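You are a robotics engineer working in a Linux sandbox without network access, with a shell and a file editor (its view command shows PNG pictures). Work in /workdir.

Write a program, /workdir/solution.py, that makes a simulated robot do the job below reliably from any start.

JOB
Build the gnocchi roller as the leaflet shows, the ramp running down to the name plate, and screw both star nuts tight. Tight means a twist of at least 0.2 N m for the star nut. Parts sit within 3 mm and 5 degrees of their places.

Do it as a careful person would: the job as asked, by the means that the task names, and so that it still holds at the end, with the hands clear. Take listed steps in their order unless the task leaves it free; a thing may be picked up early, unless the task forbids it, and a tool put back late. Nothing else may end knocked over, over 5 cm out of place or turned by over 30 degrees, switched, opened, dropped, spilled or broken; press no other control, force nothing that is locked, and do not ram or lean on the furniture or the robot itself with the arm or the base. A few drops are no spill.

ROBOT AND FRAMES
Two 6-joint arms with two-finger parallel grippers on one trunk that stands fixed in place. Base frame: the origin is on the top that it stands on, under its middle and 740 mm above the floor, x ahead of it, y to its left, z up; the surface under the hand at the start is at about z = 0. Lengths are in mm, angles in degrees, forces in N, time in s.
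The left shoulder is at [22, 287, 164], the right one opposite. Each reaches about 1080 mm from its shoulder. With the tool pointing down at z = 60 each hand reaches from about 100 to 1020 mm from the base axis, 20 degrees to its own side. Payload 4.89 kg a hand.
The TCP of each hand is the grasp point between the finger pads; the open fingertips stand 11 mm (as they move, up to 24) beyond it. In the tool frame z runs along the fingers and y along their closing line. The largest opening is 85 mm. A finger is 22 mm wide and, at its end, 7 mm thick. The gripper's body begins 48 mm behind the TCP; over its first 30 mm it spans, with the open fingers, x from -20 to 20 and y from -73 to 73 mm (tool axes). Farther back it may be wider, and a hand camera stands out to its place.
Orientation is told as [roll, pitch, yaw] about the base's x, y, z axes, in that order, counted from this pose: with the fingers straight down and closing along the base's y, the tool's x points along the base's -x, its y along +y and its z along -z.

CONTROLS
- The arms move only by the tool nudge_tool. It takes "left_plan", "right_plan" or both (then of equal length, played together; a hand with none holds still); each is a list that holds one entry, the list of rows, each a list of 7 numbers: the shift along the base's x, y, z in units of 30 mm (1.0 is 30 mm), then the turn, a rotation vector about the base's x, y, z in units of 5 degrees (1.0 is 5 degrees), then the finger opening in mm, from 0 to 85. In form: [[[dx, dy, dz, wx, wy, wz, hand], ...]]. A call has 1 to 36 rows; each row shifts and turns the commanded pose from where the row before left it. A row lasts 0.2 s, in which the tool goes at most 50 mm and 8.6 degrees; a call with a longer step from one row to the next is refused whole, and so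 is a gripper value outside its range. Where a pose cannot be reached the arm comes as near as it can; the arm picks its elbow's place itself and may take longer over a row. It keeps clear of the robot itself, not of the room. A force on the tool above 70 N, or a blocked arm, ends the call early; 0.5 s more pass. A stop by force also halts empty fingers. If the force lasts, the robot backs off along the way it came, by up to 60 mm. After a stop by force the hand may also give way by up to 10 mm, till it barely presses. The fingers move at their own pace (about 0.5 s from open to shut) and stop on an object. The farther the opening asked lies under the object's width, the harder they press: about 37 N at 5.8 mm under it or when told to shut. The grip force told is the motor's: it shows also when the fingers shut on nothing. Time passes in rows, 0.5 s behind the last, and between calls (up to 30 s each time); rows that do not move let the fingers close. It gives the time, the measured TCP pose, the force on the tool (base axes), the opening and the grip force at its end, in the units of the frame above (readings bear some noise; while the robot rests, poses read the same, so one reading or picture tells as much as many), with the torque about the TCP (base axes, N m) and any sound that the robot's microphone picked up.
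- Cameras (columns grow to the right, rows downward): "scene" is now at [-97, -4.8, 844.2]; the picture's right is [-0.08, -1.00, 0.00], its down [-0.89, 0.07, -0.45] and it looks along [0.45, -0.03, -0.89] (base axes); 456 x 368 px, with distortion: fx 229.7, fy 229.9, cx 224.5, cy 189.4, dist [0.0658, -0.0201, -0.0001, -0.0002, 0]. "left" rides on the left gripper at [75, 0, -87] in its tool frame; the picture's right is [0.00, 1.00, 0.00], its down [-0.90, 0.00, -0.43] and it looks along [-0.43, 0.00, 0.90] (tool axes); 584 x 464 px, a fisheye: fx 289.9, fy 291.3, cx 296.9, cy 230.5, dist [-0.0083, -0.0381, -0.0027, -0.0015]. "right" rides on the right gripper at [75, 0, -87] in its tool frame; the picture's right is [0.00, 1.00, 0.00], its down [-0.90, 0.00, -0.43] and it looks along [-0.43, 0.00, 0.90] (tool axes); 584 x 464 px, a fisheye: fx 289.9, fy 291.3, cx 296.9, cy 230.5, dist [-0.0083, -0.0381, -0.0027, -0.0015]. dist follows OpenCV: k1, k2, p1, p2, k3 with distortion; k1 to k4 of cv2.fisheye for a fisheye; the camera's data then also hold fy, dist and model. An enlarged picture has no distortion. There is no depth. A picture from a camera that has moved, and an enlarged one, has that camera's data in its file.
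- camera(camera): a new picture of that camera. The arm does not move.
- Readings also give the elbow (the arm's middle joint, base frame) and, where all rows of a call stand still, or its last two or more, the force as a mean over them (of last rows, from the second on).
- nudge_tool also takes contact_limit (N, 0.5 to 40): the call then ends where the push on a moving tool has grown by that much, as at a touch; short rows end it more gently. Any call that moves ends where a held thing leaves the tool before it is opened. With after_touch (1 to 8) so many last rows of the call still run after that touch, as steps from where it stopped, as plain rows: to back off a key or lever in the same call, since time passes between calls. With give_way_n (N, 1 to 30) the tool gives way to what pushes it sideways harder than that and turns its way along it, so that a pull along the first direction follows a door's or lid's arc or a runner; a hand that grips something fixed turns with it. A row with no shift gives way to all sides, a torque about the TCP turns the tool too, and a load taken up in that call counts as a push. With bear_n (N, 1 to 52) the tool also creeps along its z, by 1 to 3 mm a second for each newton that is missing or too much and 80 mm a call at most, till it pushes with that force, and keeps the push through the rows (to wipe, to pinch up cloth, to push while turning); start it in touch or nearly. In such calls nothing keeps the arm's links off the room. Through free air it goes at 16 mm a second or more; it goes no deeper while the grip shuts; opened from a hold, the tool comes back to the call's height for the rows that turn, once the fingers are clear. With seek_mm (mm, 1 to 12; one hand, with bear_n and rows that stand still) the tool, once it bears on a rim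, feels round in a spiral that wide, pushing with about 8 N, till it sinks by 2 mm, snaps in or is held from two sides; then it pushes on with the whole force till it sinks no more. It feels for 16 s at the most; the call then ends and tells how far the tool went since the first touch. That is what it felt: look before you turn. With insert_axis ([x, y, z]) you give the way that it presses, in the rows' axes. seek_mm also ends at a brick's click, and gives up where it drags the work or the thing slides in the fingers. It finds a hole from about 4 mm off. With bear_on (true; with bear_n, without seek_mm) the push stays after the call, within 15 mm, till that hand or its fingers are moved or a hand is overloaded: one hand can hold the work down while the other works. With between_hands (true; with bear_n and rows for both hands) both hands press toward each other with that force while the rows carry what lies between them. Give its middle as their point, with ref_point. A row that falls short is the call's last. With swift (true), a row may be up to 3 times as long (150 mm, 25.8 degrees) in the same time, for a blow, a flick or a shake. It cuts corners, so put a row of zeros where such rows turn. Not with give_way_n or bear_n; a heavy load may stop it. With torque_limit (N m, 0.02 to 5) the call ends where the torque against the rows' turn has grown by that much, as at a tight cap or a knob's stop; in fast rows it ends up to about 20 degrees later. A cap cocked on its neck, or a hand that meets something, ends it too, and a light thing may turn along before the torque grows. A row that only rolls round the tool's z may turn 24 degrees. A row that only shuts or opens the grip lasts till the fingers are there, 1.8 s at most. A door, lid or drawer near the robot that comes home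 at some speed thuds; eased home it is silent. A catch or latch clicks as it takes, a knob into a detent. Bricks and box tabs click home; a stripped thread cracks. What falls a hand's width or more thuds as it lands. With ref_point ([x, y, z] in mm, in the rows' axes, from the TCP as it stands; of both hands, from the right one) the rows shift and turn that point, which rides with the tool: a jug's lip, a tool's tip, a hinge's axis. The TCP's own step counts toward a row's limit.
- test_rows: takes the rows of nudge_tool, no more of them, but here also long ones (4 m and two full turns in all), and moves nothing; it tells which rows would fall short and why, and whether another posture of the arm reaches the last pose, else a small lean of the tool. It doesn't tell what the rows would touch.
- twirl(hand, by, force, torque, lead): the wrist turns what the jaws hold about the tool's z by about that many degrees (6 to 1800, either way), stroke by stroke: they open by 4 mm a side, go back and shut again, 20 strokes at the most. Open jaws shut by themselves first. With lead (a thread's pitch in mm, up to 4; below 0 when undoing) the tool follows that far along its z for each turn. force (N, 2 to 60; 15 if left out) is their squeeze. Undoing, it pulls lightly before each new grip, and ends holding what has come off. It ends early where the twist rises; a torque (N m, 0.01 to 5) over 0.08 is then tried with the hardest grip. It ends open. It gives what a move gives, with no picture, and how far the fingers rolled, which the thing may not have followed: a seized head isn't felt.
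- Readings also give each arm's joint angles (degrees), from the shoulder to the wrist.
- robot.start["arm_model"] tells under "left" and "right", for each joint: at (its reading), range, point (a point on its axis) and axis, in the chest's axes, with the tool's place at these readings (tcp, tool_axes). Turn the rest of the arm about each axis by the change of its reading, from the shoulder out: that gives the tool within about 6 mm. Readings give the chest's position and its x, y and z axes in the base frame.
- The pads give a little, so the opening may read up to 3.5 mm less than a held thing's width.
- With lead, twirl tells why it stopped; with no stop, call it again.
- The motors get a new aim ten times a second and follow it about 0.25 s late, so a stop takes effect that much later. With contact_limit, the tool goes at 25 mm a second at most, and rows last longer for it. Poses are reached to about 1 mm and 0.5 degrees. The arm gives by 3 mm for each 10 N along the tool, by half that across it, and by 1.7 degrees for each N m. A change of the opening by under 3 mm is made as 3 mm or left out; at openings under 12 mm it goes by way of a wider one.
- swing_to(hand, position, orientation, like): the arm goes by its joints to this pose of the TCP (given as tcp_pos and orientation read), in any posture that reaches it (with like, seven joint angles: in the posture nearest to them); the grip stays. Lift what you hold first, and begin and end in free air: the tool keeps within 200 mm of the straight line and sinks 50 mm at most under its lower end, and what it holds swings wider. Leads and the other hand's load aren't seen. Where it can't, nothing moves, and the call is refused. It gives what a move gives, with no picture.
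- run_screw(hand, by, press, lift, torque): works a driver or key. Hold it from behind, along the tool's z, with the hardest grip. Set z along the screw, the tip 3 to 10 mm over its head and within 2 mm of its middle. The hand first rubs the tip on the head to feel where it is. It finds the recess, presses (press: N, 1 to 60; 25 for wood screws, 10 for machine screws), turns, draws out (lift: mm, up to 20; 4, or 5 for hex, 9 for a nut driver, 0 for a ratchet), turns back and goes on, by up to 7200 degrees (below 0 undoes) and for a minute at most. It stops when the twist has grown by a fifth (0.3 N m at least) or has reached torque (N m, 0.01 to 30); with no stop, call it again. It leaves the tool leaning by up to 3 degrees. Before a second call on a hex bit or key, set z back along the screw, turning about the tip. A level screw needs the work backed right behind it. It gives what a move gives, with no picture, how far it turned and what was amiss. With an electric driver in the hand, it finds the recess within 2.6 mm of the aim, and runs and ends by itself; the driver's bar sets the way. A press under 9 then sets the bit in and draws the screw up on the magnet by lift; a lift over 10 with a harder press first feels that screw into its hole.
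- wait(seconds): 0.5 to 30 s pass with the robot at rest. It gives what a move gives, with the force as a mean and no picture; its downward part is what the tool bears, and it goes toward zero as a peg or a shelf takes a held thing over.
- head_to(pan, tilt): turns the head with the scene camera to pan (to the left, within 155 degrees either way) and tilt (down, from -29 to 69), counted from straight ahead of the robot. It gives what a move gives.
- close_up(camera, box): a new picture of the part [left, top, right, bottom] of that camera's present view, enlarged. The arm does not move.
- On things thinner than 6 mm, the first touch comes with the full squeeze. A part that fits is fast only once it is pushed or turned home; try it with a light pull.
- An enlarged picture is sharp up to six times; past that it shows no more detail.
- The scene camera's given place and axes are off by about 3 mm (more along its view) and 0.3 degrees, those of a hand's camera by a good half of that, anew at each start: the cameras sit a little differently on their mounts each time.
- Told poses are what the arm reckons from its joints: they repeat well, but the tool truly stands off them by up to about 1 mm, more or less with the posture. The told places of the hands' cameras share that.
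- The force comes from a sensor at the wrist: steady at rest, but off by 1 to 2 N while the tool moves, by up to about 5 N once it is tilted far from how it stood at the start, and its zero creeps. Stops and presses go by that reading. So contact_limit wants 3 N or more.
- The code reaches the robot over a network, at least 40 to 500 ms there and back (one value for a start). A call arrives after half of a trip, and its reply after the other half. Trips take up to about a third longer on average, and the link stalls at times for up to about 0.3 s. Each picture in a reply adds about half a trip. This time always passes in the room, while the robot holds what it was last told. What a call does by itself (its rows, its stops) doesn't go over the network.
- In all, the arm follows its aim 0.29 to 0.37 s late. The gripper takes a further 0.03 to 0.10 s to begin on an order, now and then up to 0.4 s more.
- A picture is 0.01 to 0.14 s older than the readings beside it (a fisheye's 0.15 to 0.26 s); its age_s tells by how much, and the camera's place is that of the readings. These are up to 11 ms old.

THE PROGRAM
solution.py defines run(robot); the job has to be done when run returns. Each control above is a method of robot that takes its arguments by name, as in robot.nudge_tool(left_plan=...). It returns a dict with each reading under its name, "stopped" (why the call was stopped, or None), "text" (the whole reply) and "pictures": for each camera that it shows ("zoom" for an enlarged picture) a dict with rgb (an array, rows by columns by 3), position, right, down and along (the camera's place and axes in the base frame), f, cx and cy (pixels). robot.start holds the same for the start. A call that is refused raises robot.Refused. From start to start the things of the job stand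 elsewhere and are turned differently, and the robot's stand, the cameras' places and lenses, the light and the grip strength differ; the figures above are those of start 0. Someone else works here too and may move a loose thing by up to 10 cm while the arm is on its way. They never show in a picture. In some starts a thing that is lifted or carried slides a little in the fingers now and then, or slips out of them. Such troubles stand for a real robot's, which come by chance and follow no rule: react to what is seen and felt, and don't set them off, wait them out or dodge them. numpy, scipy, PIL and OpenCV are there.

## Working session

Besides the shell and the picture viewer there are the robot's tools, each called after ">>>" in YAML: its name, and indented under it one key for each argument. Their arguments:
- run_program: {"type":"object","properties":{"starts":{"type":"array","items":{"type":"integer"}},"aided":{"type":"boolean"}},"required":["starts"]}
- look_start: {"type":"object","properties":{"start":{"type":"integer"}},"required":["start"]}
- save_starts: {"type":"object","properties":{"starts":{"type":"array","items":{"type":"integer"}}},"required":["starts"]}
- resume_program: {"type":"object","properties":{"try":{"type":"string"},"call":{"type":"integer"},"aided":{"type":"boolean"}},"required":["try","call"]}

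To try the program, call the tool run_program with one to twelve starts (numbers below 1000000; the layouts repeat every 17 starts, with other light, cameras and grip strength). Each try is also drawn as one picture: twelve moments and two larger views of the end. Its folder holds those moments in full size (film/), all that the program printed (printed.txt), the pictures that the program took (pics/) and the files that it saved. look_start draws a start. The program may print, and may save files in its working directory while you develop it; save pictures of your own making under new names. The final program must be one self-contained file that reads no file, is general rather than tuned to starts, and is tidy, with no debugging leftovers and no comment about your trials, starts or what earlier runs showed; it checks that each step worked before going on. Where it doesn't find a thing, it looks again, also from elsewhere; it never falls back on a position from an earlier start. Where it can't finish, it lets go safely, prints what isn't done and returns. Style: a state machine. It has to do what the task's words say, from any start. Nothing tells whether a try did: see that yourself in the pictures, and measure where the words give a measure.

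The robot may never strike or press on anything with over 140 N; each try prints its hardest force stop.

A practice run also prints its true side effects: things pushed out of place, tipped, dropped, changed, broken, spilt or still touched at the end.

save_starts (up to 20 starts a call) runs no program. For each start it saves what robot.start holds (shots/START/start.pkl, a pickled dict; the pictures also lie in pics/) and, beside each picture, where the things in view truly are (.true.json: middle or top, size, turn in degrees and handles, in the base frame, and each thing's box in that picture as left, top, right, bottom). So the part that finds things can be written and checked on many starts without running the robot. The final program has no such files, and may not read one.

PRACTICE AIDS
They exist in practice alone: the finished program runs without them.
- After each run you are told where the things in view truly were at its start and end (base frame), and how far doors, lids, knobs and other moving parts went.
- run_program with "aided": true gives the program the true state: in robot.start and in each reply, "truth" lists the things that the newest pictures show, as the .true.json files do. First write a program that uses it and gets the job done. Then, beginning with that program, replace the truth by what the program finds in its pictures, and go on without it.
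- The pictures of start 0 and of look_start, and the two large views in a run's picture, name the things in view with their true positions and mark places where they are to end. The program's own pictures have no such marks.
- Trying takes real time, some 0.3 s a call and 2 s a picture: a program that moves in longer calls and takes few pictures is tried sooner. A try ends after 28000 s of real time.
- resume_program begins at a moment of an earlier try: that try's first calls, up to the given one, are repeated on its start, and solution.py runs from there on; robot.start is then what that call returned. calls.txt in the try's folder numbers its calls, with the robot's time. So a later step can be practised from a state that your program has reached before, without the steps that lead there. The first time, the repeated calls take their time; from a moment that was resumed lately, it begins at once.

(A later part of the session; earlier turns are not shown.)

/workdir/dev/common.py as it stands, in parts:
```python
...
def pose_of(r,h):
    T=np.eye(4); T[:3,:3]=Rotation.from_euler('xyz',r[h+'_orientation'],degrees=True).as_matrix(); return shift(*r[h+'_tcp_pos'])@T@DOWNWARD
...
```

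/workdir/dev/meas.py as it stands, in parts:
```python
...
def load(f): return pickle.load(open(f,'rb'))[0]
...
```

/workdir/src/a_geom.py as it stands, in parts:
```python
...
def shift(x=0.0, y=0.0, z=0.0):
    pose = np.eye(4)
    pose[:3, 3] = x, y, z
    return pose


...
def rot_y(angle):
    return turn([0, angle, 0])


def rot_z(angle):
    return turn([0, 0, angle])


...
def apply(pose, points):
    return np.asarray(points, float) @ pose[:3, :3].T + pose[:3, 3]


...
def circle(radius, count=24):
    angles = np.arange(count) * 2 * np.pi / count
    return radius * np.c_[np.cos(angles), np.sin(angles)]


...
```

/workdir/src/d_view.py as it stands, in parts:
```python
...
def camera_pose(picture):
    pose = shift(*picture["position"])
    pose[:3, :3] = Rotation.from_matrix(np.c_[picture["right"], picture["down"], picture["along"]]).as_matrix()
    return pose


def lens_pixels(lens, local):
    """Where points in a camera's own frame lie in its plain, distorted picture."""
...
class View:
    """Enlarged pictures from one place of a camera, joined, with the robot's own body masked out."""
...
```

```bash
cd /workdir && cat dev/lib0.py dev/ex2.py dev/common.py dev/t_col.py dev/mont.py
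```

```text
import numpy as np, cv2, pickle
from scipy.spatial.transform import Rotation as Rot
R0=np.diag([-1.,1.,-1.])
def ori2R(o): return Rot.from_euler('xyz',o,degrees=True).as_matrix()@R0
def R2ori(R): return Rot.from_matrix(R@R0.T).as_euler('xyz',degrees=True)
def rz(a): return Rot.from_euler('z',a,degrees=True).as_matrix()
def ry(a): return Rot.from_euler('y',a,degrees=True).as_matrix()
def rx(a): return Rot.from_euler('x',a,degrees=True).as_matrix()
class Bot:
    def __init__(s,robot):
        s.r=robot; s.last=robot.start; s.grip={'left':85,'right':85}; s.n=0; s.store=[]
    def pose(s,h): return np.array(s.last[h+'_tcp_pos'],float),ori2R(s.last[h+'_orientation'])
    def move(s,h,p,R=None,grip=None,step=40,rot=8,rv=None,**kw):
        p0,Ra=s.pose(h)
        if R is None: R=Ra
        if grip is not None: s.grip[h]=grip
        d=np.array(p,float)-p0
        if rv is None: rv=Rot.from_matrix(R@Ra.T).as_rotvec(degrees=True)
        rv=np.array(rv,float)
        n=int(max(1,np.ceil(np.linalg.norm(d)/step),np.ceil(np.linalg.norm(rv)/rot)))
        rows=[[*(d/n/30),*(rv/n/5),s.grip[h]]]*n
        rows=[[float(x) for x in r] for r in rows]
        for i in range(0,n,36):
            s.last=s.r.nudge_tool(**{h+'_plan':[rows[i:i+36]]},**kw)
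            if s.last['stopped']: print('STOP',s.last['stopped']); break
        return s.last
    def shot(s,cam,name,box=None):
        r=s.r.camera(camera=cam) if box is None else s.r.close_up(camera=cam,box=box)
        p=r['pictures'][cam if box is None else 'zoom']
        cv2.imwrite(name+'.png',p['rgb'][:,:,::-1]); pickle.dump((p,r.get('truth')),open(name+'.pkl','wb'))
        return r
def proj(p,X):
    X=np.atleast_2d(np.array(X,float))-np.array(p['position'])
    x,y,z=X@np.array(p['right']),X@np.array(p['down']),X@np.array(p['along'])
    m=p.get('model')
    if m=='fisheye':
        r=np.hypot(x,y)+1e-9; t=np.arctan2(r,z); k=p['dist']
        td=t*(1+k[0]*t**2+k[1]*t**4+k[2]*t**6+k[3]*t**8); u,v=x/r*td,y/r*td
    elif m=='radial':
        u,v=x/z,y/z; r2=u*u+v*v; k=p['dist']; g=1+k[0]*r2+k[1]*r2**2+k[4]*r2**3
        u,v=u*g+2*k[2]*u*v+k[3]*(r2+2*u*u),v*g+k[2]*(r2+2*v*v)+2*k[3]*u*v
    else: u,v=x/z,y/z
    return np.stack([p['f']*u+p['cx'],p.get('fy',p['f'])*v+p['cy']],1)
def boxof(p,X,pad=0):
    q=proj(p,X); c=(q.min(0)+q.max(0))/2; h=(q.max(0)-q.min(0)).max()/2+pad
    return [int(max(0,c[0]-h)),int(max(0,c[1]-h)),int(min(p['rgb'].shape[1],c[0]+h)),int(min(p['rgb'].shape[0],c[1]+h))]
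CAM_P=np.array([75,0,-87.]); CAM_A=np.array([-0.4303,0,0.9027])
def lookpose(target,dist,yaw,pitch):
    R=rz(yaw)@ry(pitch)@R0
    return np.array(target,float)-dist*R@CAM_A-R@CAM_P,R
def cube(c,r): return np.array(c)+np.array([[a,b,d] for a in(-r,r) for b in(-r,r) for d in (-r/2,r/2)])
def peek(b,h,name,c,r,dist,yaw,pitch):
    p,R=lookpose(c,dist,yaw,pitch)
    b.move(h,p,R)
    q=b.shot(h,name+'_w')['pictures'][h]
    m=proj(q,c)[0]; k=290*r/dist
    b.shot(h,name,[int(m[0]-k),int(m[1]-k),int(m[0]+k),int(m[1]+k)])
    print(name,p.round(),b.last[h+'_tcp_pos'],b.last[h+'_joint angles'])
def run(robot):
    b=Bot(robot); out=[]
    truth={}
    def note(r):
        for t in r.get('truth') or []: truth[(t['name'],tuple(t['centre']))]=t
    def keep(tag,r,key):
        out.append((tag,r['pictures'][key],{k:v for k,v in r.items() if k not in('pictures','text')})); note(r)
    note(robot.start)
    for h,s in(('left',1),('right',-1)):
        p,R=b.pose(h); b.move(h,[p[0],p[1],520]); b.move(h,[330,s*260,580])
    b.last=robot.head_to(pan=0,tilt=62)
    r=robot.camera(camera='scene'); keep('scene',r,'scene'); P=r['pictures']['scene']
    for x in(150,510):
        for y in(-320,0,320):
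            q=proj(P,[[x+a*190,y+c*175,0] for a in(-1,1) for c in(-1,1)])
            keep('tile',robot.close_up(camera='scene',box=[int(q[:,0].min()),int(q[:,1].min()),int(q[:,0].max())+1,int(q[:,1].max())+1]),'zoom')
    T=list(truth.values())
    def of(n): return [np.array(t['centre']) for t in T if t['name']==n]
    base=of('gnocchi roller base')[0]
    fb=(of('ridged ramp')[0]+of('hopper')[0])/2; rb=(of('plain roller')[0]+of('crank roller')[0])/2
    nuts=sorted(of('star nut'),key=lambda c:c[1])
    def lookat(h,c,dist,half,yaw,pitch,tag):
        p,R=lookpose(c,dist,yaw,pitch); b.move(h,[p[0],p[1],max(p[2],b.pose(h)[0][2]-100)],R); b.move(h,p,R); b.move(h,p,R)
        keep(tag,robot.close_up(camera=h,box=[297-half,230-half,297+half,230+half]),'zoom')
    lookat('right',fb,420,140,0,10,'wide')
    lookat('right',of('side frame')[0],240,110,60,0,'near')
    lookat('right',nuts[0],200,100,-60,0,'near')
    lookat('right',base,330,110,-90,0,'near')
    p,R=b.pose('right'); b.move('right',[p[0],p[1],450],R0); b.move('right',[330,-260,580])
    lookat('left',(rb*2+nuts[-1])/3,420,140,-20,10,'wide')
    lookat('left',of('dough pusher')[0],220,110,-80,0,'near')
    lookat('left',nuts[-1],200,100,-30,0,'near')
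    pickle.dump((out,robot.start['arm_model'],robot.start['chest position']),open('survey.pkl','wb'))
import pickle,time,glob,sys,os,json
for f in sorted(glob.glob('/workdir/src/*.py')): exec(compile(open(f).read(),f,'exec'))
def pose_of(r,h):
    T=np.eye(4); T[:3,:3]=Rotation.from_euler('xyz',r[h+'_orientation'],degrees=True).as_matrix(); return shift(*r[h+'_tcp_pos'])@T@DOWNWARD
def draw(view,items,others=Hulls()):
    im=view.rgb[:,:,::-1].copy(); im[view.open==0]=im[view.open==0]//2+np.array([60,0,0],np.uint8)
    for shape,pose,*txt in items:
        idx=edges_in_view(shape,pose,view,others)
        for q in view.project(apply(pose,shape.edge_points[idx])): cv2.circle(im,tuple((q*16).astype(int)),6,(255,0,255),-1,cv2.LINE_AA,4)
        if txt: cv2.putText(im,txt[0],tuple(view.project(pose[None,:3,3])[0].clip(10,view.size-30).astype(int)),0,0.5,(0,255,255),1)
    return im
def truth_poses(t,shape):
    "all poses that agree with a truth entry"
    c=np.array(t['centre']); out=[]
    mid=shape.middle
    for sgn in((1,) if t['tilt']==0 else (1,-1)):
        for ax in ((rot_x,) if t['tilt']==0 else (rot_x,rot_y)):
          for extra in ((0,) if t['tilt']==0 else (0,90)):
            R=rot_z(t['yaw']+extra)@ax(sgn*t['tilt']); out.append(shift(*c)@R@shift(*-mid))
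    return out
exec(open('/workdir/dev/common.py').read())
SH={'gnocchi roller base':base_shape(),'ridged ramp':ramp_shape(),'side frame':frame_shape(),'plain roller':roller_shape(0),'crank roller':roller_shape(1),'hopper':hopper_shape(),'dough pusher':pusher_shape(),'star nut':nut_shape(),'gnocchi roller leaflet':leaflet_shape(),'side frame board':board_shape([(-75,70),(-5,70)]),'roller board':board_shape((),[(-70,40),(5,-20)])}
def mkview(pics,r,arms,hand=None):
    v=View(pics)
    for h in HANDS:
        T=pose_of(r,h); v.mask([apply(T,s.corners) for s in gripper_shape(85).in_view.solids],1.5 if hand else 8)
        if not hand:
            ball=unit(np.array(list(itertools.product((-1,0,1),repeat=3))))
            v.mask([np.r_[a[0]+ball*rr,b[0]+ball*rr] for a,b,rr in arms[h].posture(T[None])[2]],10)
    return v
def loadrun(d):
    out,am,chest=pickle.load(open(d+'/survey.pkl','rb')); arms={h:Arm(am[h],np.array(chest)) for h in HANDS}
    tr={}
    for tag,p,r in out:
        for t in r['truth']:
            k=(t['name'],tuple(np.round(np.array(t['centre'])/30)) if t['name'] in('side frame','star nut') else 0); tr.setdefault(k,t)
    tiles=[p for tag,p,r in out if tag=='tile']
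    views=[('scene',mkview(tiles,out[1][2],arms))]
    for tag,p,r in out:
        if tag in('wide','near'):
            h=min(HANDS,key=lambda h:np.linalg.norm(np.array(r[h+'_tcp_pos'])-p['position'])); views.append((h,mkview([p],r,arms,h)))
    return list(tr.values()),views
if __name__=='__main__':
    data=[]; truths={}
    for d in sorted(glob.glob('/workdir/runs/007_*')):
        tr,views=loadrun(d); items=[]
        for t in tr:
            s=SH[t['name']]; P=truth_poses(t,s)
            if len(P)>1: P=[max((fit(s,p,[v for _,v in views],Hulls(),[1,1,1,3,3,3],reaches=(2,1)) for p in P),key=lambda x:x.length).pose]
            items.append((s,P[0],t['name']))
        truths[d]=[(n,p) for s,p,n in items]
        mast=mast_shape().hulls
        for vi,(cam,v) in enumerate(views):
            allh=sum((s.hulls.moved(p) for s,p,n in items),mast)
            rec={}
            for s,p,n in items:
                oth=sum((a.hulls.moved(b) for a,b,c in items if b is not p),mast)
                if 'leaflet' not in n and v.shows(apply(p,s.edge_points)).mean()>0.3: p=fit(s,p,[v],oth,[3,3,1,.3,.3,1],reaches=(5,2,1)).pose
                i=s.skin_seen(apply(inv(p),v.eye)); X=apply(p,s.skin_points[i]); ok=v.shows(X)&~oth.hides(X,v.eye,2)
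                for c in set(s.skin_colours):
                    m=ok&(s.skin_colours[i]==c)
                    if m.any(): rec.setdefault(c,[]).append(v.pick(v.tint,v.project(X[m])))
            base=[p for s,p,n in items if 'base' in n][0]
            X=apply(base,np.array([(x,y,0.5) for x in range(-420,420,8) for y in range(-140,200,8)])); ok=v.shows(X)&~allh.hides(X,v.eye,3)
            rec['table']=[v.pick(v.tint,v.project(X[ok]))]
            data.append((d,vi,cam,{k:np.concatenate(x) for k,x in rec.items()}))
            if vi==0 and d[-2:] in('t2','t9'): cv2.imwrite('/workdir/view/sc%s.png'%d[-1],draw(v,items,mast))
    pickle.dump(data,open('/workdir/dev/col.pkl','wb')); pickle.dump(truths,open('/workdir/dev/truths.pkl','wb'))
import sys,cv2,numpy as np
# mont.py out cols scale [flip] files...
out,cols,sc=sys.argv[1],int(sys.argv[2]),float(sys.argv[3]); fs=sys.argv[4:]
flip=fs[0]=='flip'
if flip: fs=fs[1:]
ims=[]
for f in fs:
    a=cv2.imread(f)
    if flip: a=a[::-1,::-1]
    a=cv2.resize(a,None,fx=sc,fy=sc,interpolation=cv2.INTER_CUBIC if sc>1 else cv2.INTER_AREA)
    cv2.putText(a,f.split('/')[-1][:-4],(3,14),0,0.5,(0,255,255),1); ims.append(a)
H=max(a.shape[0] for a in ims);W=max(a.shape[1] for a in ims)
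ims=[np.pad(a,((0,H-a.shape[0]),(0,W-a.shape[1]),(0,0))) for a in ims]
while len(ims)%cols: ims.append(ims[0]*0)
cv2.imwrite(out,np.vstack([np.hstack(ims[i:i+cols]) for i in range(0,len(ims),cols)]))
```

```bash
cd /workdir && ls runs/007_start0 runs/007_start0/* | head -60; cat shots/0/pics/*scene.true.json | head -c 3500
```

```text
runs/007_start0/calls.txt
runs/007_start0/film.png
runs/007_start0/printed.txt
runs/007_start0/solution.py
runs/007_start0/survey.pkl

runs/007_start0:
calls.txt
film
film.png
pics
printed.txt
solution.py
survey.pkl

runs/007_start0/film:
00_0s.png
01_7s.png
02_10s.png
03_16s.png
04_22s.png
05_29s.png
06_34s.png
07_41s.png
08_46s.png
09_52s.png
10_58s.png
11_61s.png

runs/007_start0/pics:
000_left.json
000_left.png
000_right.json
000_right.png
000_scene.json
000_scene.png
007_scene.json
007_scene.png
008_zoom.json
008_zoom.png
009_zoom.json
009_zoom.png
010_zoom.json
010_zoom.png
011_zoom.json
011_zoom.png
012_zoom.json
012_zoom.png
013_zoom.json
013_zoom.png
018_zoom.json
018_zoom.png
023_zoom.json
023_zoom.png
028_zoom.json
028_zoom.png
033_zoom.json
033_zoom.png
041_zoom.json
041_zoom.png
{"time_s": 0.0, "things": [{"name": "gnocchi roller base", "centre": [361.0, -35.0, 61.0], "size": [160.0, 150.0, 121.0], "yaw": 135.0, "tilt": 0, "foot_top_z": [0.0, 121.0], "box": [197, 159, 250, 207]}, {"name": "ridged ramp", "centre": [474.0, -205.0, 28.0], "size": [54.0, 110.0, 48.0], "yaw": -45.0, "tilt": 0, "foot_top_z": [4.0, 52.0], "box": [247, 140, 275, 166]}, {"name": "side frame", "centre": [569.0, -315.0, 59.0], "size": [16.0, 90.0, 85.0], "yaw": 135.0, "tilt": 0, "foot_top_z": [16.0, 101.0]}, {"name": "side frame", "centre": [520.0, -265.0, 59.0], "size": [16.0, 90.0, 85.0], "yaw": 135.0, "tilt": 0, "foot_top_z": [16.0, 101.0], "box": [266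, 127, 283, 152]}, {"name": "plain roller", "centre": [192.0, 65.0, 34.0], "size": [162.0, 36.0, 36.0], "yaw": -128.0, "tilt": 9, "foot_top_z": [13.0, 54.0], "box": [182, 207, 219, 234]}, {"name": "crank roller", "centre": [141.0, 149.0, 30.0], "size": [213.0, 36.0, 71.0], "yaw": -128.0, "tilt": 78, "foot_top_z": [5.0, 55.0], "box": [156, 214, 198, 261]}, {"name": "hopper", "centre": [651.0, -177.0, 33.0], "size": [128.0, 56.0, 34.0], "yaw": 135.0, "tilt": 0, "foot_top_z": [16.0, 50.0], "box": [236, 114, 263, 136]}, {"name": "dough pusher", "centre": [325.0, 124.0, 30.0], "size": [54.0, 40.0, 60.0], "yaw": 177.0, "tilt": 0, "foot_top_z": [0.0, 60.0], "box": [179, 183, 190, 197]}, {"name": "star nut", "centre": [547.0, -78.0, 29.0], "size": [26.0, 26.0, 42.0], "yaw": -175.0, "tilt": 90, "foot_top_z": [16.0, 42.0], "box": [227, 136, 233, 147]}, {"name": "star nut", "centre": [156.0, 253.0, 37.0], "size": [26.0, 26.0, 42.0], "yaw": 142.0, "tilt": 0, "foot_top_z": [16.0, 58.0], "box": [142, 228, 151, 237]}, {"name": "gnocchi roller leaflet", "centre": [158.0, -244.0, 133.0], "size": [420.0, 193.0, 265.0], "yaw": 134.0, "tilt": 0, "foot_top_z": [0.0, 265.0], "box": [228, 160, 362, 292]}, {"name": "side frame board", "centre": [566.0, -212.0, 19.0], "size": [220.0, 270.0, 38.0], "yaw": 135.0, "tilt": 0, "foot_top_z": [0.0, 38.0], "box": [221, 110, 298, 173]}, {"name": "roller board", "centre": [162.0, 140.0, 10.0], "size": [220.0, 270.0, 20.0], "yaw": 142.0, "tilt": 0, "foot_top_z": [0.0, 20.0], "box": [131, 191, 227, 280]}]}
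```

View /workdir/view/b.png

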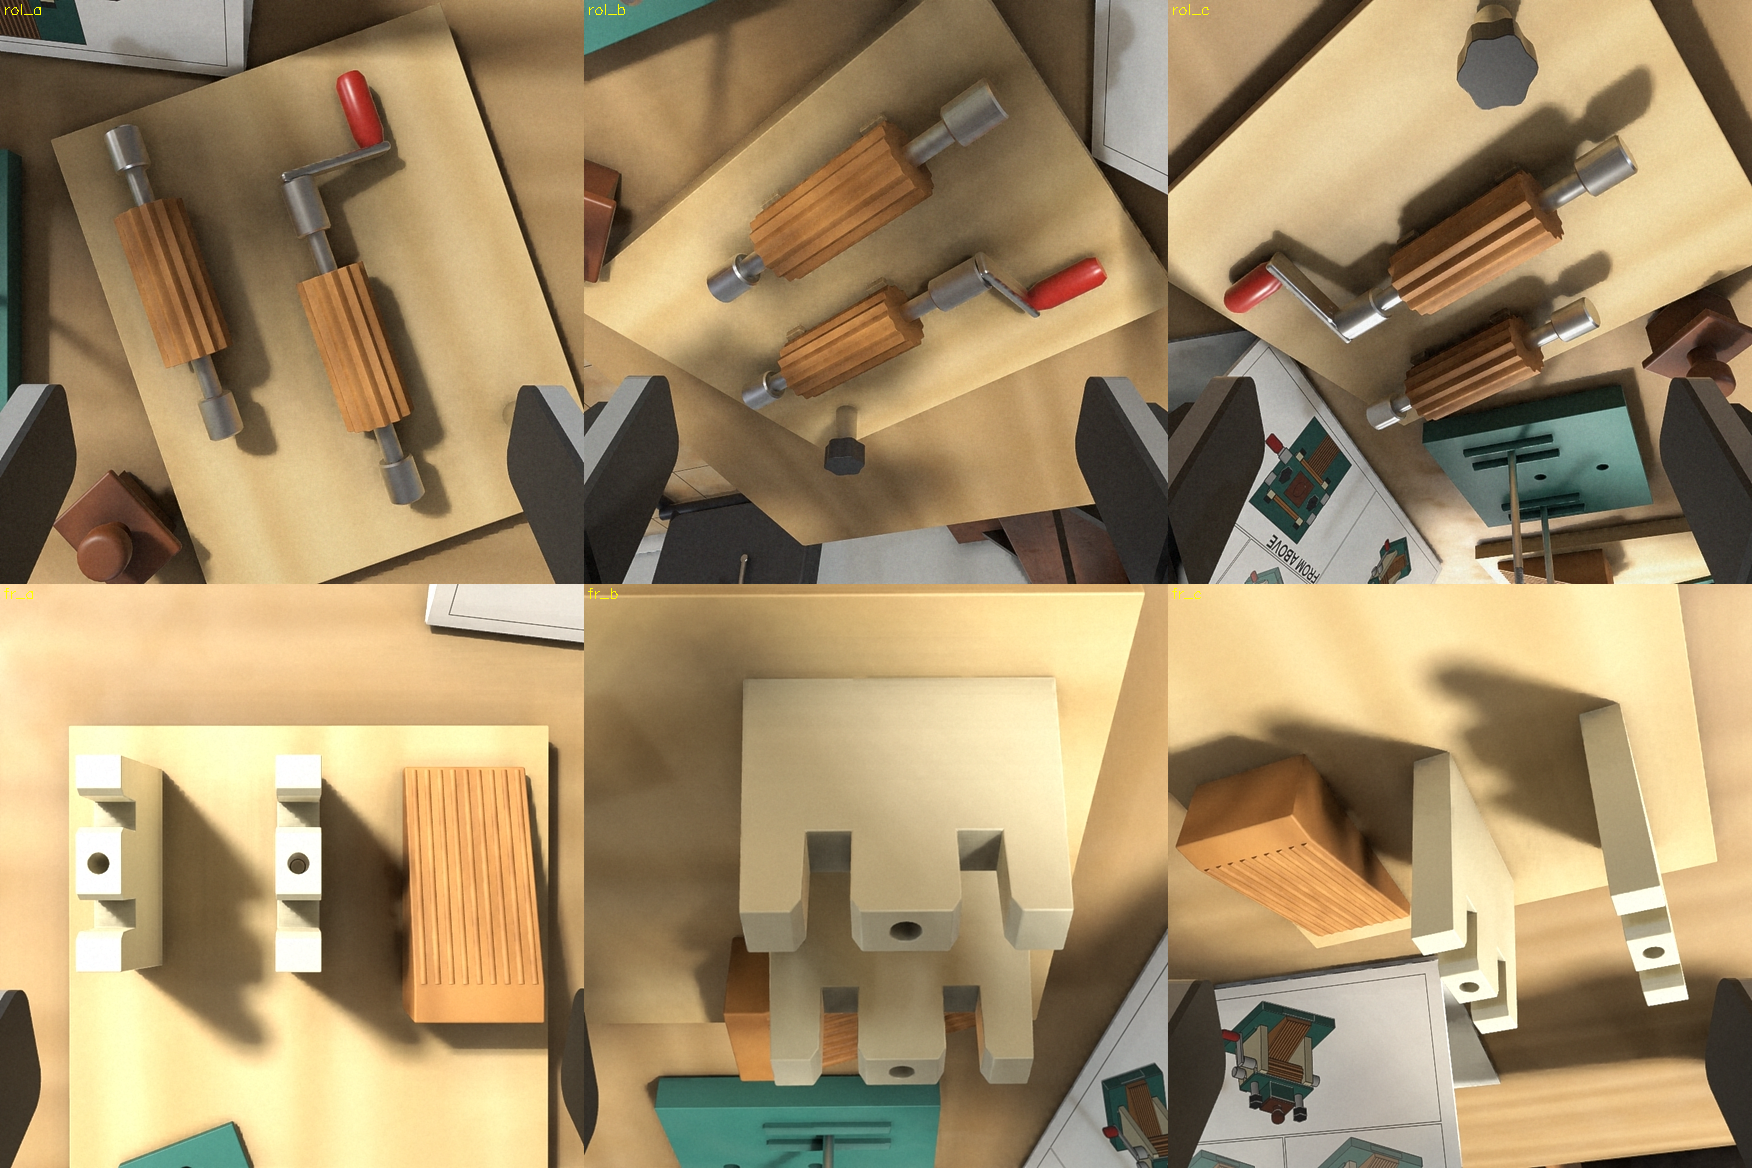

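```bash
cd /workdir && python3 - <<'E'
import re
s=open('dev/t_col.py').read()
s=s.replace('''def mkview(pics,r,arms,hand=None):
    v=View(pics)
    for h in HANDS:
        T=pose_of(r,h); v.mask''','''MOUNT=shift(*CAMERA_PLACE)@rot_y(-CAMERA_TILT)@rot_z(90)
def mkview(pics,r,arms,hand=None):
    v=View(pics)
    for h in (HANDS if hand is None else (hand,)):
        T=shift(330,260 if h=='left' else -260,580)@DOWNWARD if hand is None else v.told@inv(MOUNT)
        v.mask''')
s=s.replace('''    for tag,p,r in out:
        if tag in('wide','near'):
            h=min(HANDS,key=lambda h:np.linalg.norm(np.array(r[h+'_tcp_pos'])-p['position'])); views.append((h,mkview([p],r,arms,h)))''','''    for i,(tag,p,r) in enumerate(out):
        if tag in('wide','near'):
            h='right' if i<11 else 'left'; views.append((h,mkview([p],r,arms,h)))''')
open('dev/t_col.py','w').write(s)
E
rm -f view/sc*.png; time python3 dev/t_col.py && ls view/sc*
```

```text
view/sc2.png
view/sc9.png
real	0m21.065s
user	0m21.036s
sys	0m0.436s
```

View /workdir/view/sc9.png

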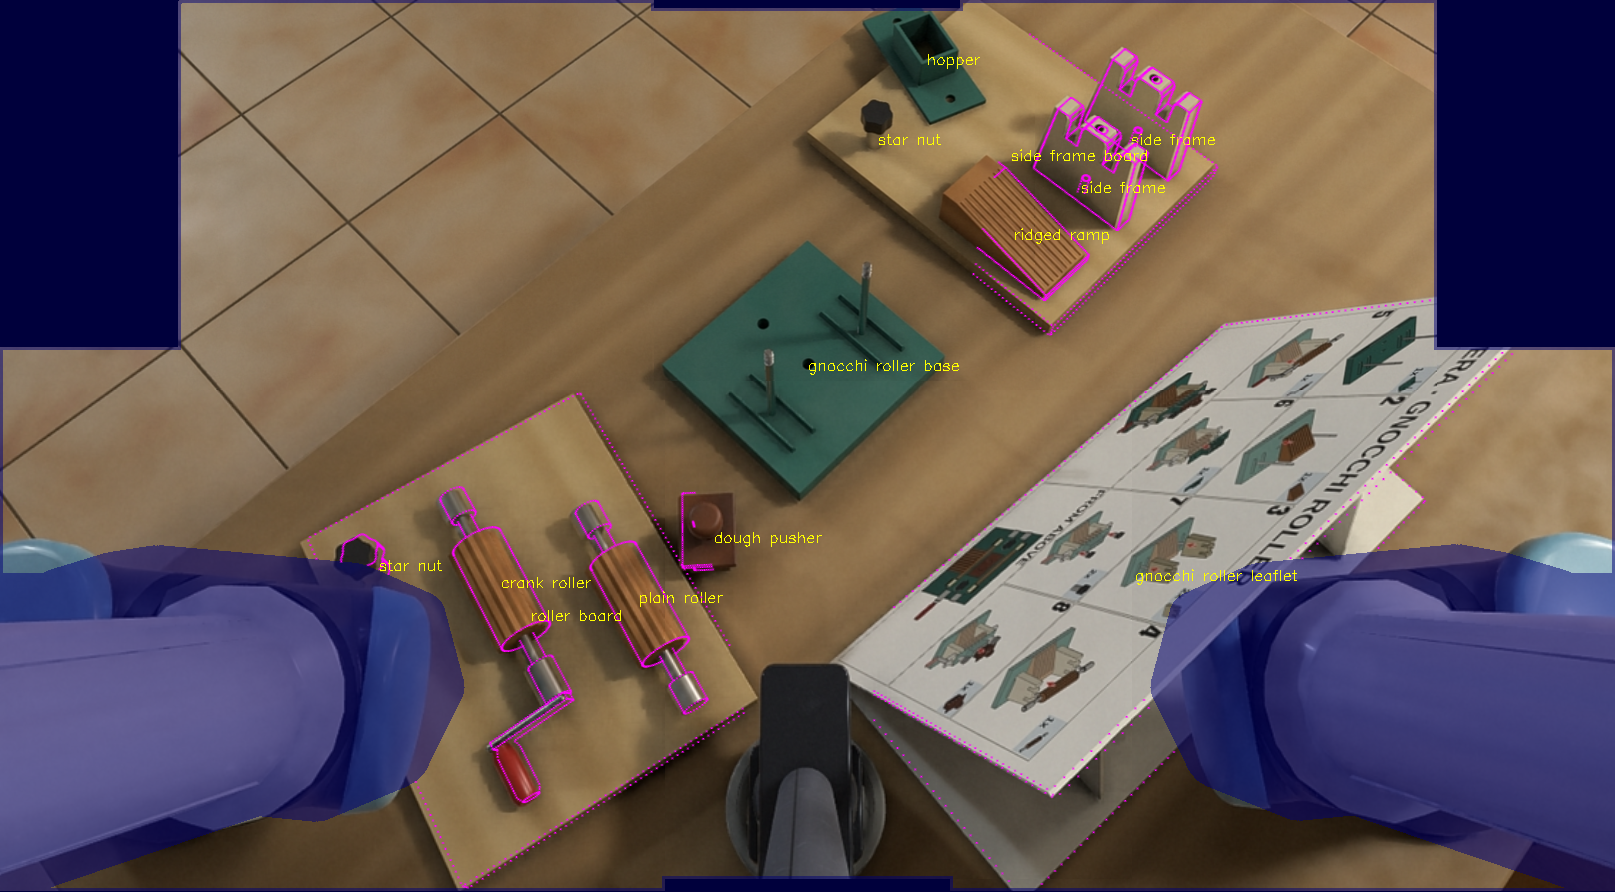

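```bash
cd /workdir && python3 - <<'E'
import pickle,numpy as np
np.set_printoptions(precision=2,suppress=True,linewidth=200)
D=pickle.load(open('dev/col.pkl','rb'))
for d,vi,cam,rec in D:
    if vi in(0,1,5): print(d[-7:],vi,cam,'table',np.median(rec['table'],0) if len(rec['table']) else None, rec['table'].std(0))
import collections
A=collections.defaultdict(list)
for d,vi,cam,rec in D:
    ref=[r for dd,v,c,r in D if dd==d and c==cam]
    t=np.median(np.concatenate([r['table'] for r in ref]),0); t[2]=0
    for k,x in rec.items(): A[k,cam=='scene'].append(x-t)
for k in sorted(A):
    x=np.concatenate(A[k]); print(k,len(x),*[np.percentile(x[:,i],[5,25,50,75,95]) for i in range(3)])
E
```

```text
_start0 0 scene table [ 0.18  0.31 -0.13] [0.01 0.02 0.29]
_start0 1 right table [ 0.16  0.32 -0.14] [0.02 0.04 0.28]
_start0 5 left table [ 0.17  0.32 -0.16] [0.04 0.06 0.38]
start15 0 scene table [ 0.23  0.37 -0.31] [0.02 0.03 0.27]
start15 1 right table [ 0.19  0.33 -0.24] [0.02 0.03 0.3 ]
start15 5 left table [ 0.19  0.33 -0.43] [0.01 0.03 0.3 ]
start16 0 scene table [ 0.16  0.32 -0.3 ] [0.02 0.03 0.19]
start16 1 right table [ 0.19  0.35 -0.35] [0.02 0.03 0.25]
start16 5 left table [ 0.17  0.29 -0.39] [0.01 0.03 0.27]
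_start2 0 scene table [ 0.22  0.41 -0.26] [0.02 0.03 0.36]
_start2 1 right table [ 0.2   0.43 -0.29] [0.02 0.03 0.26]
_start2 5 left table [ 0.23  0.4  -0.18] [0.02 0.03 0.38]
_start3 0 scene table [ 0.19  0.31 -0.25] [0.03 0.04 0.16]
_start3 1 right table [ 0.17  0.3  -0.29] [0.02 0.03 0.23]
_start3 5 left table [ 0.16  0.28 -0.2 ] [0.01 0.02 0.24]
_start4 0 scene table [ 0.17  0.28 -0.28] [0.01 0.02 0.18]
_start4 1 right table [ 0.16  0.28 -0.28] [0.02 0.03 0.29]
_start4 5 left table [ 0.14  0.23 -0.18] [0.01 0.03 0.26]
_start7 0 scene table [ 0.14  0.31 -0.28] [0.01 0.02 0.18]
_start7 1 right table [ 0.17  0.3  -0.28] [0.02 0.03 0.24]
_start7 5 left table [ 0.1   0.27 -0.21] [0.01 0.02 0.27]
_start8 0 scene table [ 0.18  0.33 -0.26] [0.01 0.02 0.2 ]
_start8 1 right table [ 0.22  0.32 -0.25] [0.02 0.03 0.26]
_start8 5 left table [ 0.17  0.34 -0.39] [0.01 0.02 0.27]
_start9 0 scene table [ 0.23  0.38 -0.16] [0.02 0.03 0.32]
_start9 1 right table [ 0.23  0.37 -0.17] [0.01 0.02 0.24]
_start9 5 left table [ 0.15  0.34 -0.35] [0.05 0.07 0.36]
(np.str_('black'), False) 3970 [-0.22 -0.2  -0.16 -0.06  0.01] [-0.38 -0.34 -0.29 -0.1   0.02] [-1.66 -1.25 -1.11 -0.92 -0.4 ]
(np.str_('black'), True) 1117 [-0.23 -0.2  -0.15 -0.08 -0.04] [-0.39 -0.36 -0.28 -0.12 -0.01] [-1.3  -1.23 -1.17 -0.92 -0.02]
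(np.str_('board'), False) 12853 [-0.07 -0.05 -0.04 -0.03  0.02] [-0.05 -0.02 -0.    0.02  0.08] [-0.95 -0.34 -0.    0.08  0.19]
(np.str_('board'), True) 6454 [-0.07 -0.06 -0.05 -0.03  0.01] [-0.06 -0.03 -0.01  0.01  0.06] [-0.84 -0.28 -0.05  0.05  0.16]
(np.str_('brown'), False) 6314 [0.03 0.14 0.21 0.26 0.33] [-0.2  -0.09 -0.01  0.08  0.2 ] [-1.7  -1.31 -1.02 -0.73 -0.39]
(np.str_('brown'), True) 1617 [-0.    0.18  0.23  0.28  0.33] [-0.14 -0.07 -0.01  0.12  0.23] [-1.61 -1.35 -1.12 -0.92 -0.64]
(np.str_('cream'), False) 10983 [-0.15 -0.12 -0.1  -0.09 -0.05] [-0.18 -0.13 -0.11 -0.08 -0.  ] [-0.72 -0.27  0.02  0.16  0.27]
(np.str_('cream'), True) 8528 [-0.16 -0.12 -0.08 -0.05  0.01] [-0.19 -0.14 -0.05 -0.01  0.03] [-0.88 -0.44 -0.25  0.12  0.35]
(np.str_('paper'), False) 1268 [-0.37 -0.19 -0.18 -0.16 -0.02] [-0.34 -0.3  -0.29 -0.27 -0.04] [-1.17 -0.27 -0.    0.12  0.44]
(np.str_('paper'), True) 4186 [-0.3  -0.21 -0.2  -0.18 -0.09] [-0.36 -0.33 -0.29 -0.25 -0.16] [-1.03 -0.52 -0.12  0.18  0.35]
(np.str_('red'), False) 445 [0.28 0.53 0.75 0.94 1.05] [-0.25 -0.16 -0.11 -0.05  0.01] [-1.11 -0.96 -0.77 -0.49 -0.13]
(np.str_('red'), True) 455 [-0.02  0.49  0.83  0.96  1.05] [-0.25 -0.18 -0.14 -0.04  0.03] [-1.19 -0.91 -0.78 -0.64 -0.3 ]
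(np.str_('steel'), False) 6498 [-0.8  -0.19 -0.14 -0.05 -0.  ] [-0.33 -0.28 -0.21 -0.07  0.03] [-1.29 -0.66 -0.44 -0.27  0.25]
(np.str_('steel'), True) 2781 [-0.2  -0.16 -0.07 -0.04  0.06] [-0.33 -0.28 -0.11 -0.02  0.02] [-0.89 -0.57 -0.42 -0.3  -0.06]
('table', False) 27501 [-0.05 -0.01  0.    0.01  0.03] [-0.1  -0.03  0.    0.02  0.05] [-1.02 -0.45 -0.22 -0.09  0.09]
('table', True) 7997 [-0.02 -0.01  0.    0.01  0.02] [-0.03 -0.01  0.    0.01  0.04] [-0.85 -0.36 -0.26 -0.11 -0.01]
(np.str_('teal'), False) 38512 [-0.88 -0.77 -0.68 -0.57 -0.41] [-0.28 -0.27 -0.26 -0.24 -0.08] [-1.63 -1.07 -0.67 -0.41 -0.16]
(np.str_('teal'), True) 3473 [-0.87 -0.82 -0.77 -0.65 -0.1 ] [-0.28 -0.27 -0.24 -0.18 -0.03] [-2.13 -1.19 -0.74 -0.52 -0.21]
(np.str_('wood'), False) 13188 [0.09 0.14 0.16 0.19 0.25] [0.03 0.13 0.17 0.23 0.37] [-1.3  -0.83 -0.31 -0.19 -0.  ]
(np.str_('wood'), True) 7647 [-0.01  0.13  0.16  0.18  0.21] [0.   0.12 0.16 0.2  0.27] [-1.02 -0.5  -0.33 -0.23 -0.11]
```

```bash
cd /workdir && rm -f view/a.png && python3 dev/mont.py view/a.png 2 1 runs/007_start9/film/01_*.png runs/007_start3/film/01_*.png && python3 -c "
import cv2;print(cv2.imread('view/a.png').shape)"; python3 - <<'E'
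import pickle
for s in (0,2,3,9):
    out,am,ch=pickle.load(open('/workdir/runs/007_start%d/survey.pkl'%s,'rb')); print(out[0][1]['position'],out[0][1]['f'],ch)
E
```

```text
(400, 1280, 3)
[-95.8  -0.  845.2] 229.7 [0.1, 0.3, 163.9]
[-95.7  -0.  845.2] 205.7 [-0.1, -0.2, 163.8]
[-9.570e+01 -1.000e-01  8.452e+02] 222.4 [0.0, 0.1, 163.9]
[-95.6  -0.  845.3] 181.7 [0.1, -0.0, 164.0]
```

View /workdir/view/a.png

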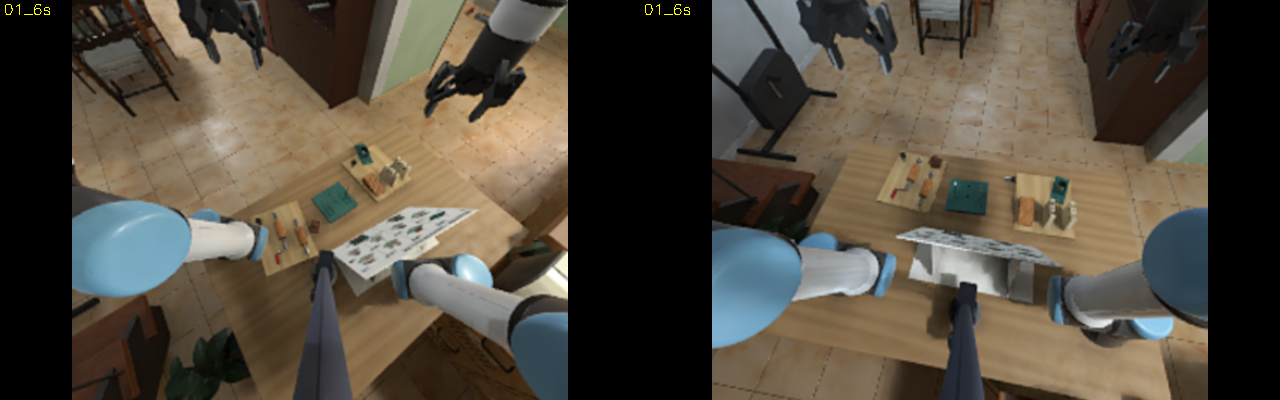

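```bash
cd /workdir && python3 -c "
import cv2;a=cv2.imread('runs/007_start9/film.png');print(a.shape);h=a.shape[0];cv2.imwrite('view/a.png',a[int(h*0.52):])"
```

```text
(1000, 1280, 3)
```

View /workdir/view/a.png

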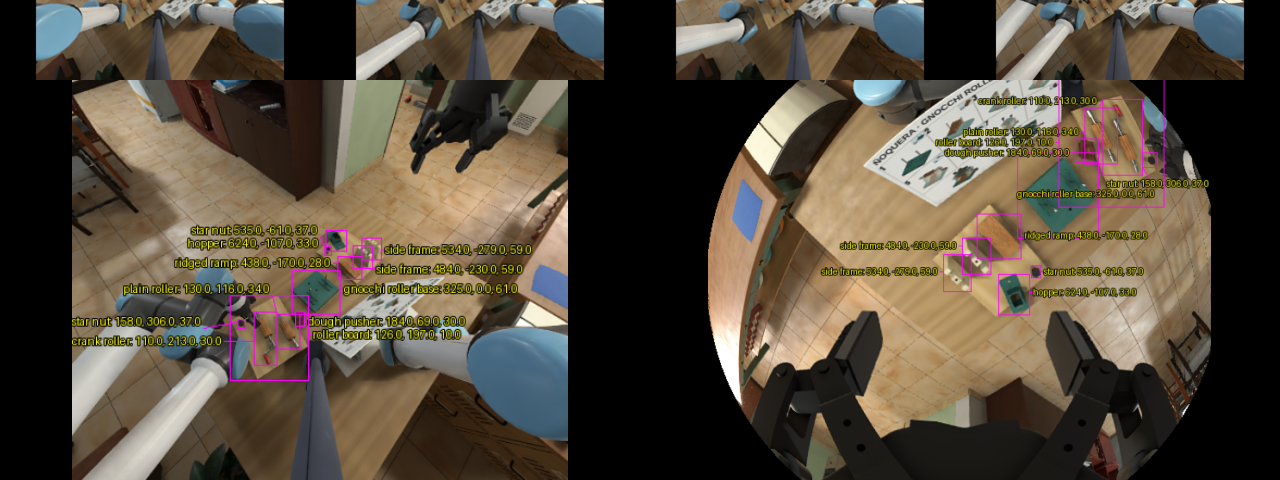

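```bash
cd /workdir && cat > dev/t_mast.py <<'E'
exec(open('/workdir/dev/common.py').read())
ims=[]
for s,cam in((3,'left'),(3,'right'),(9,'right'),(2,'right')):
    st=pickle.load(open('/workdir/shots/%d/start.pkl'%s,'rb')); p=st['pictures'][cam]
    im=cv2.resize(p['rgb'][:,:,::-1],None,fx=1.5,fy=1.5,interpolation=cv2.INTER_CUBIC)
    C=camera_pose(p)
    for z in range(0,900,50):
        for x,c in((0,(255,0,255)),(-100,(0,255,255)),(50,(0,255,0))):
            q=lens_pixels(p,apply(inv(C),[[x,0,z]]))[0]*1.5+0.25
            cv2.circle(im,tuple(q.astype(int)),2,c,-1)
    ims.append(im[:400])
cv2.imwrite('/workdir/view/a.png',np.vstack([np.hstack(ims[:2]),np.hstack(ims[2:])]))
E
rm -f view/a.png; python3 dev/t_mast.py
```

```text
(no output)
```

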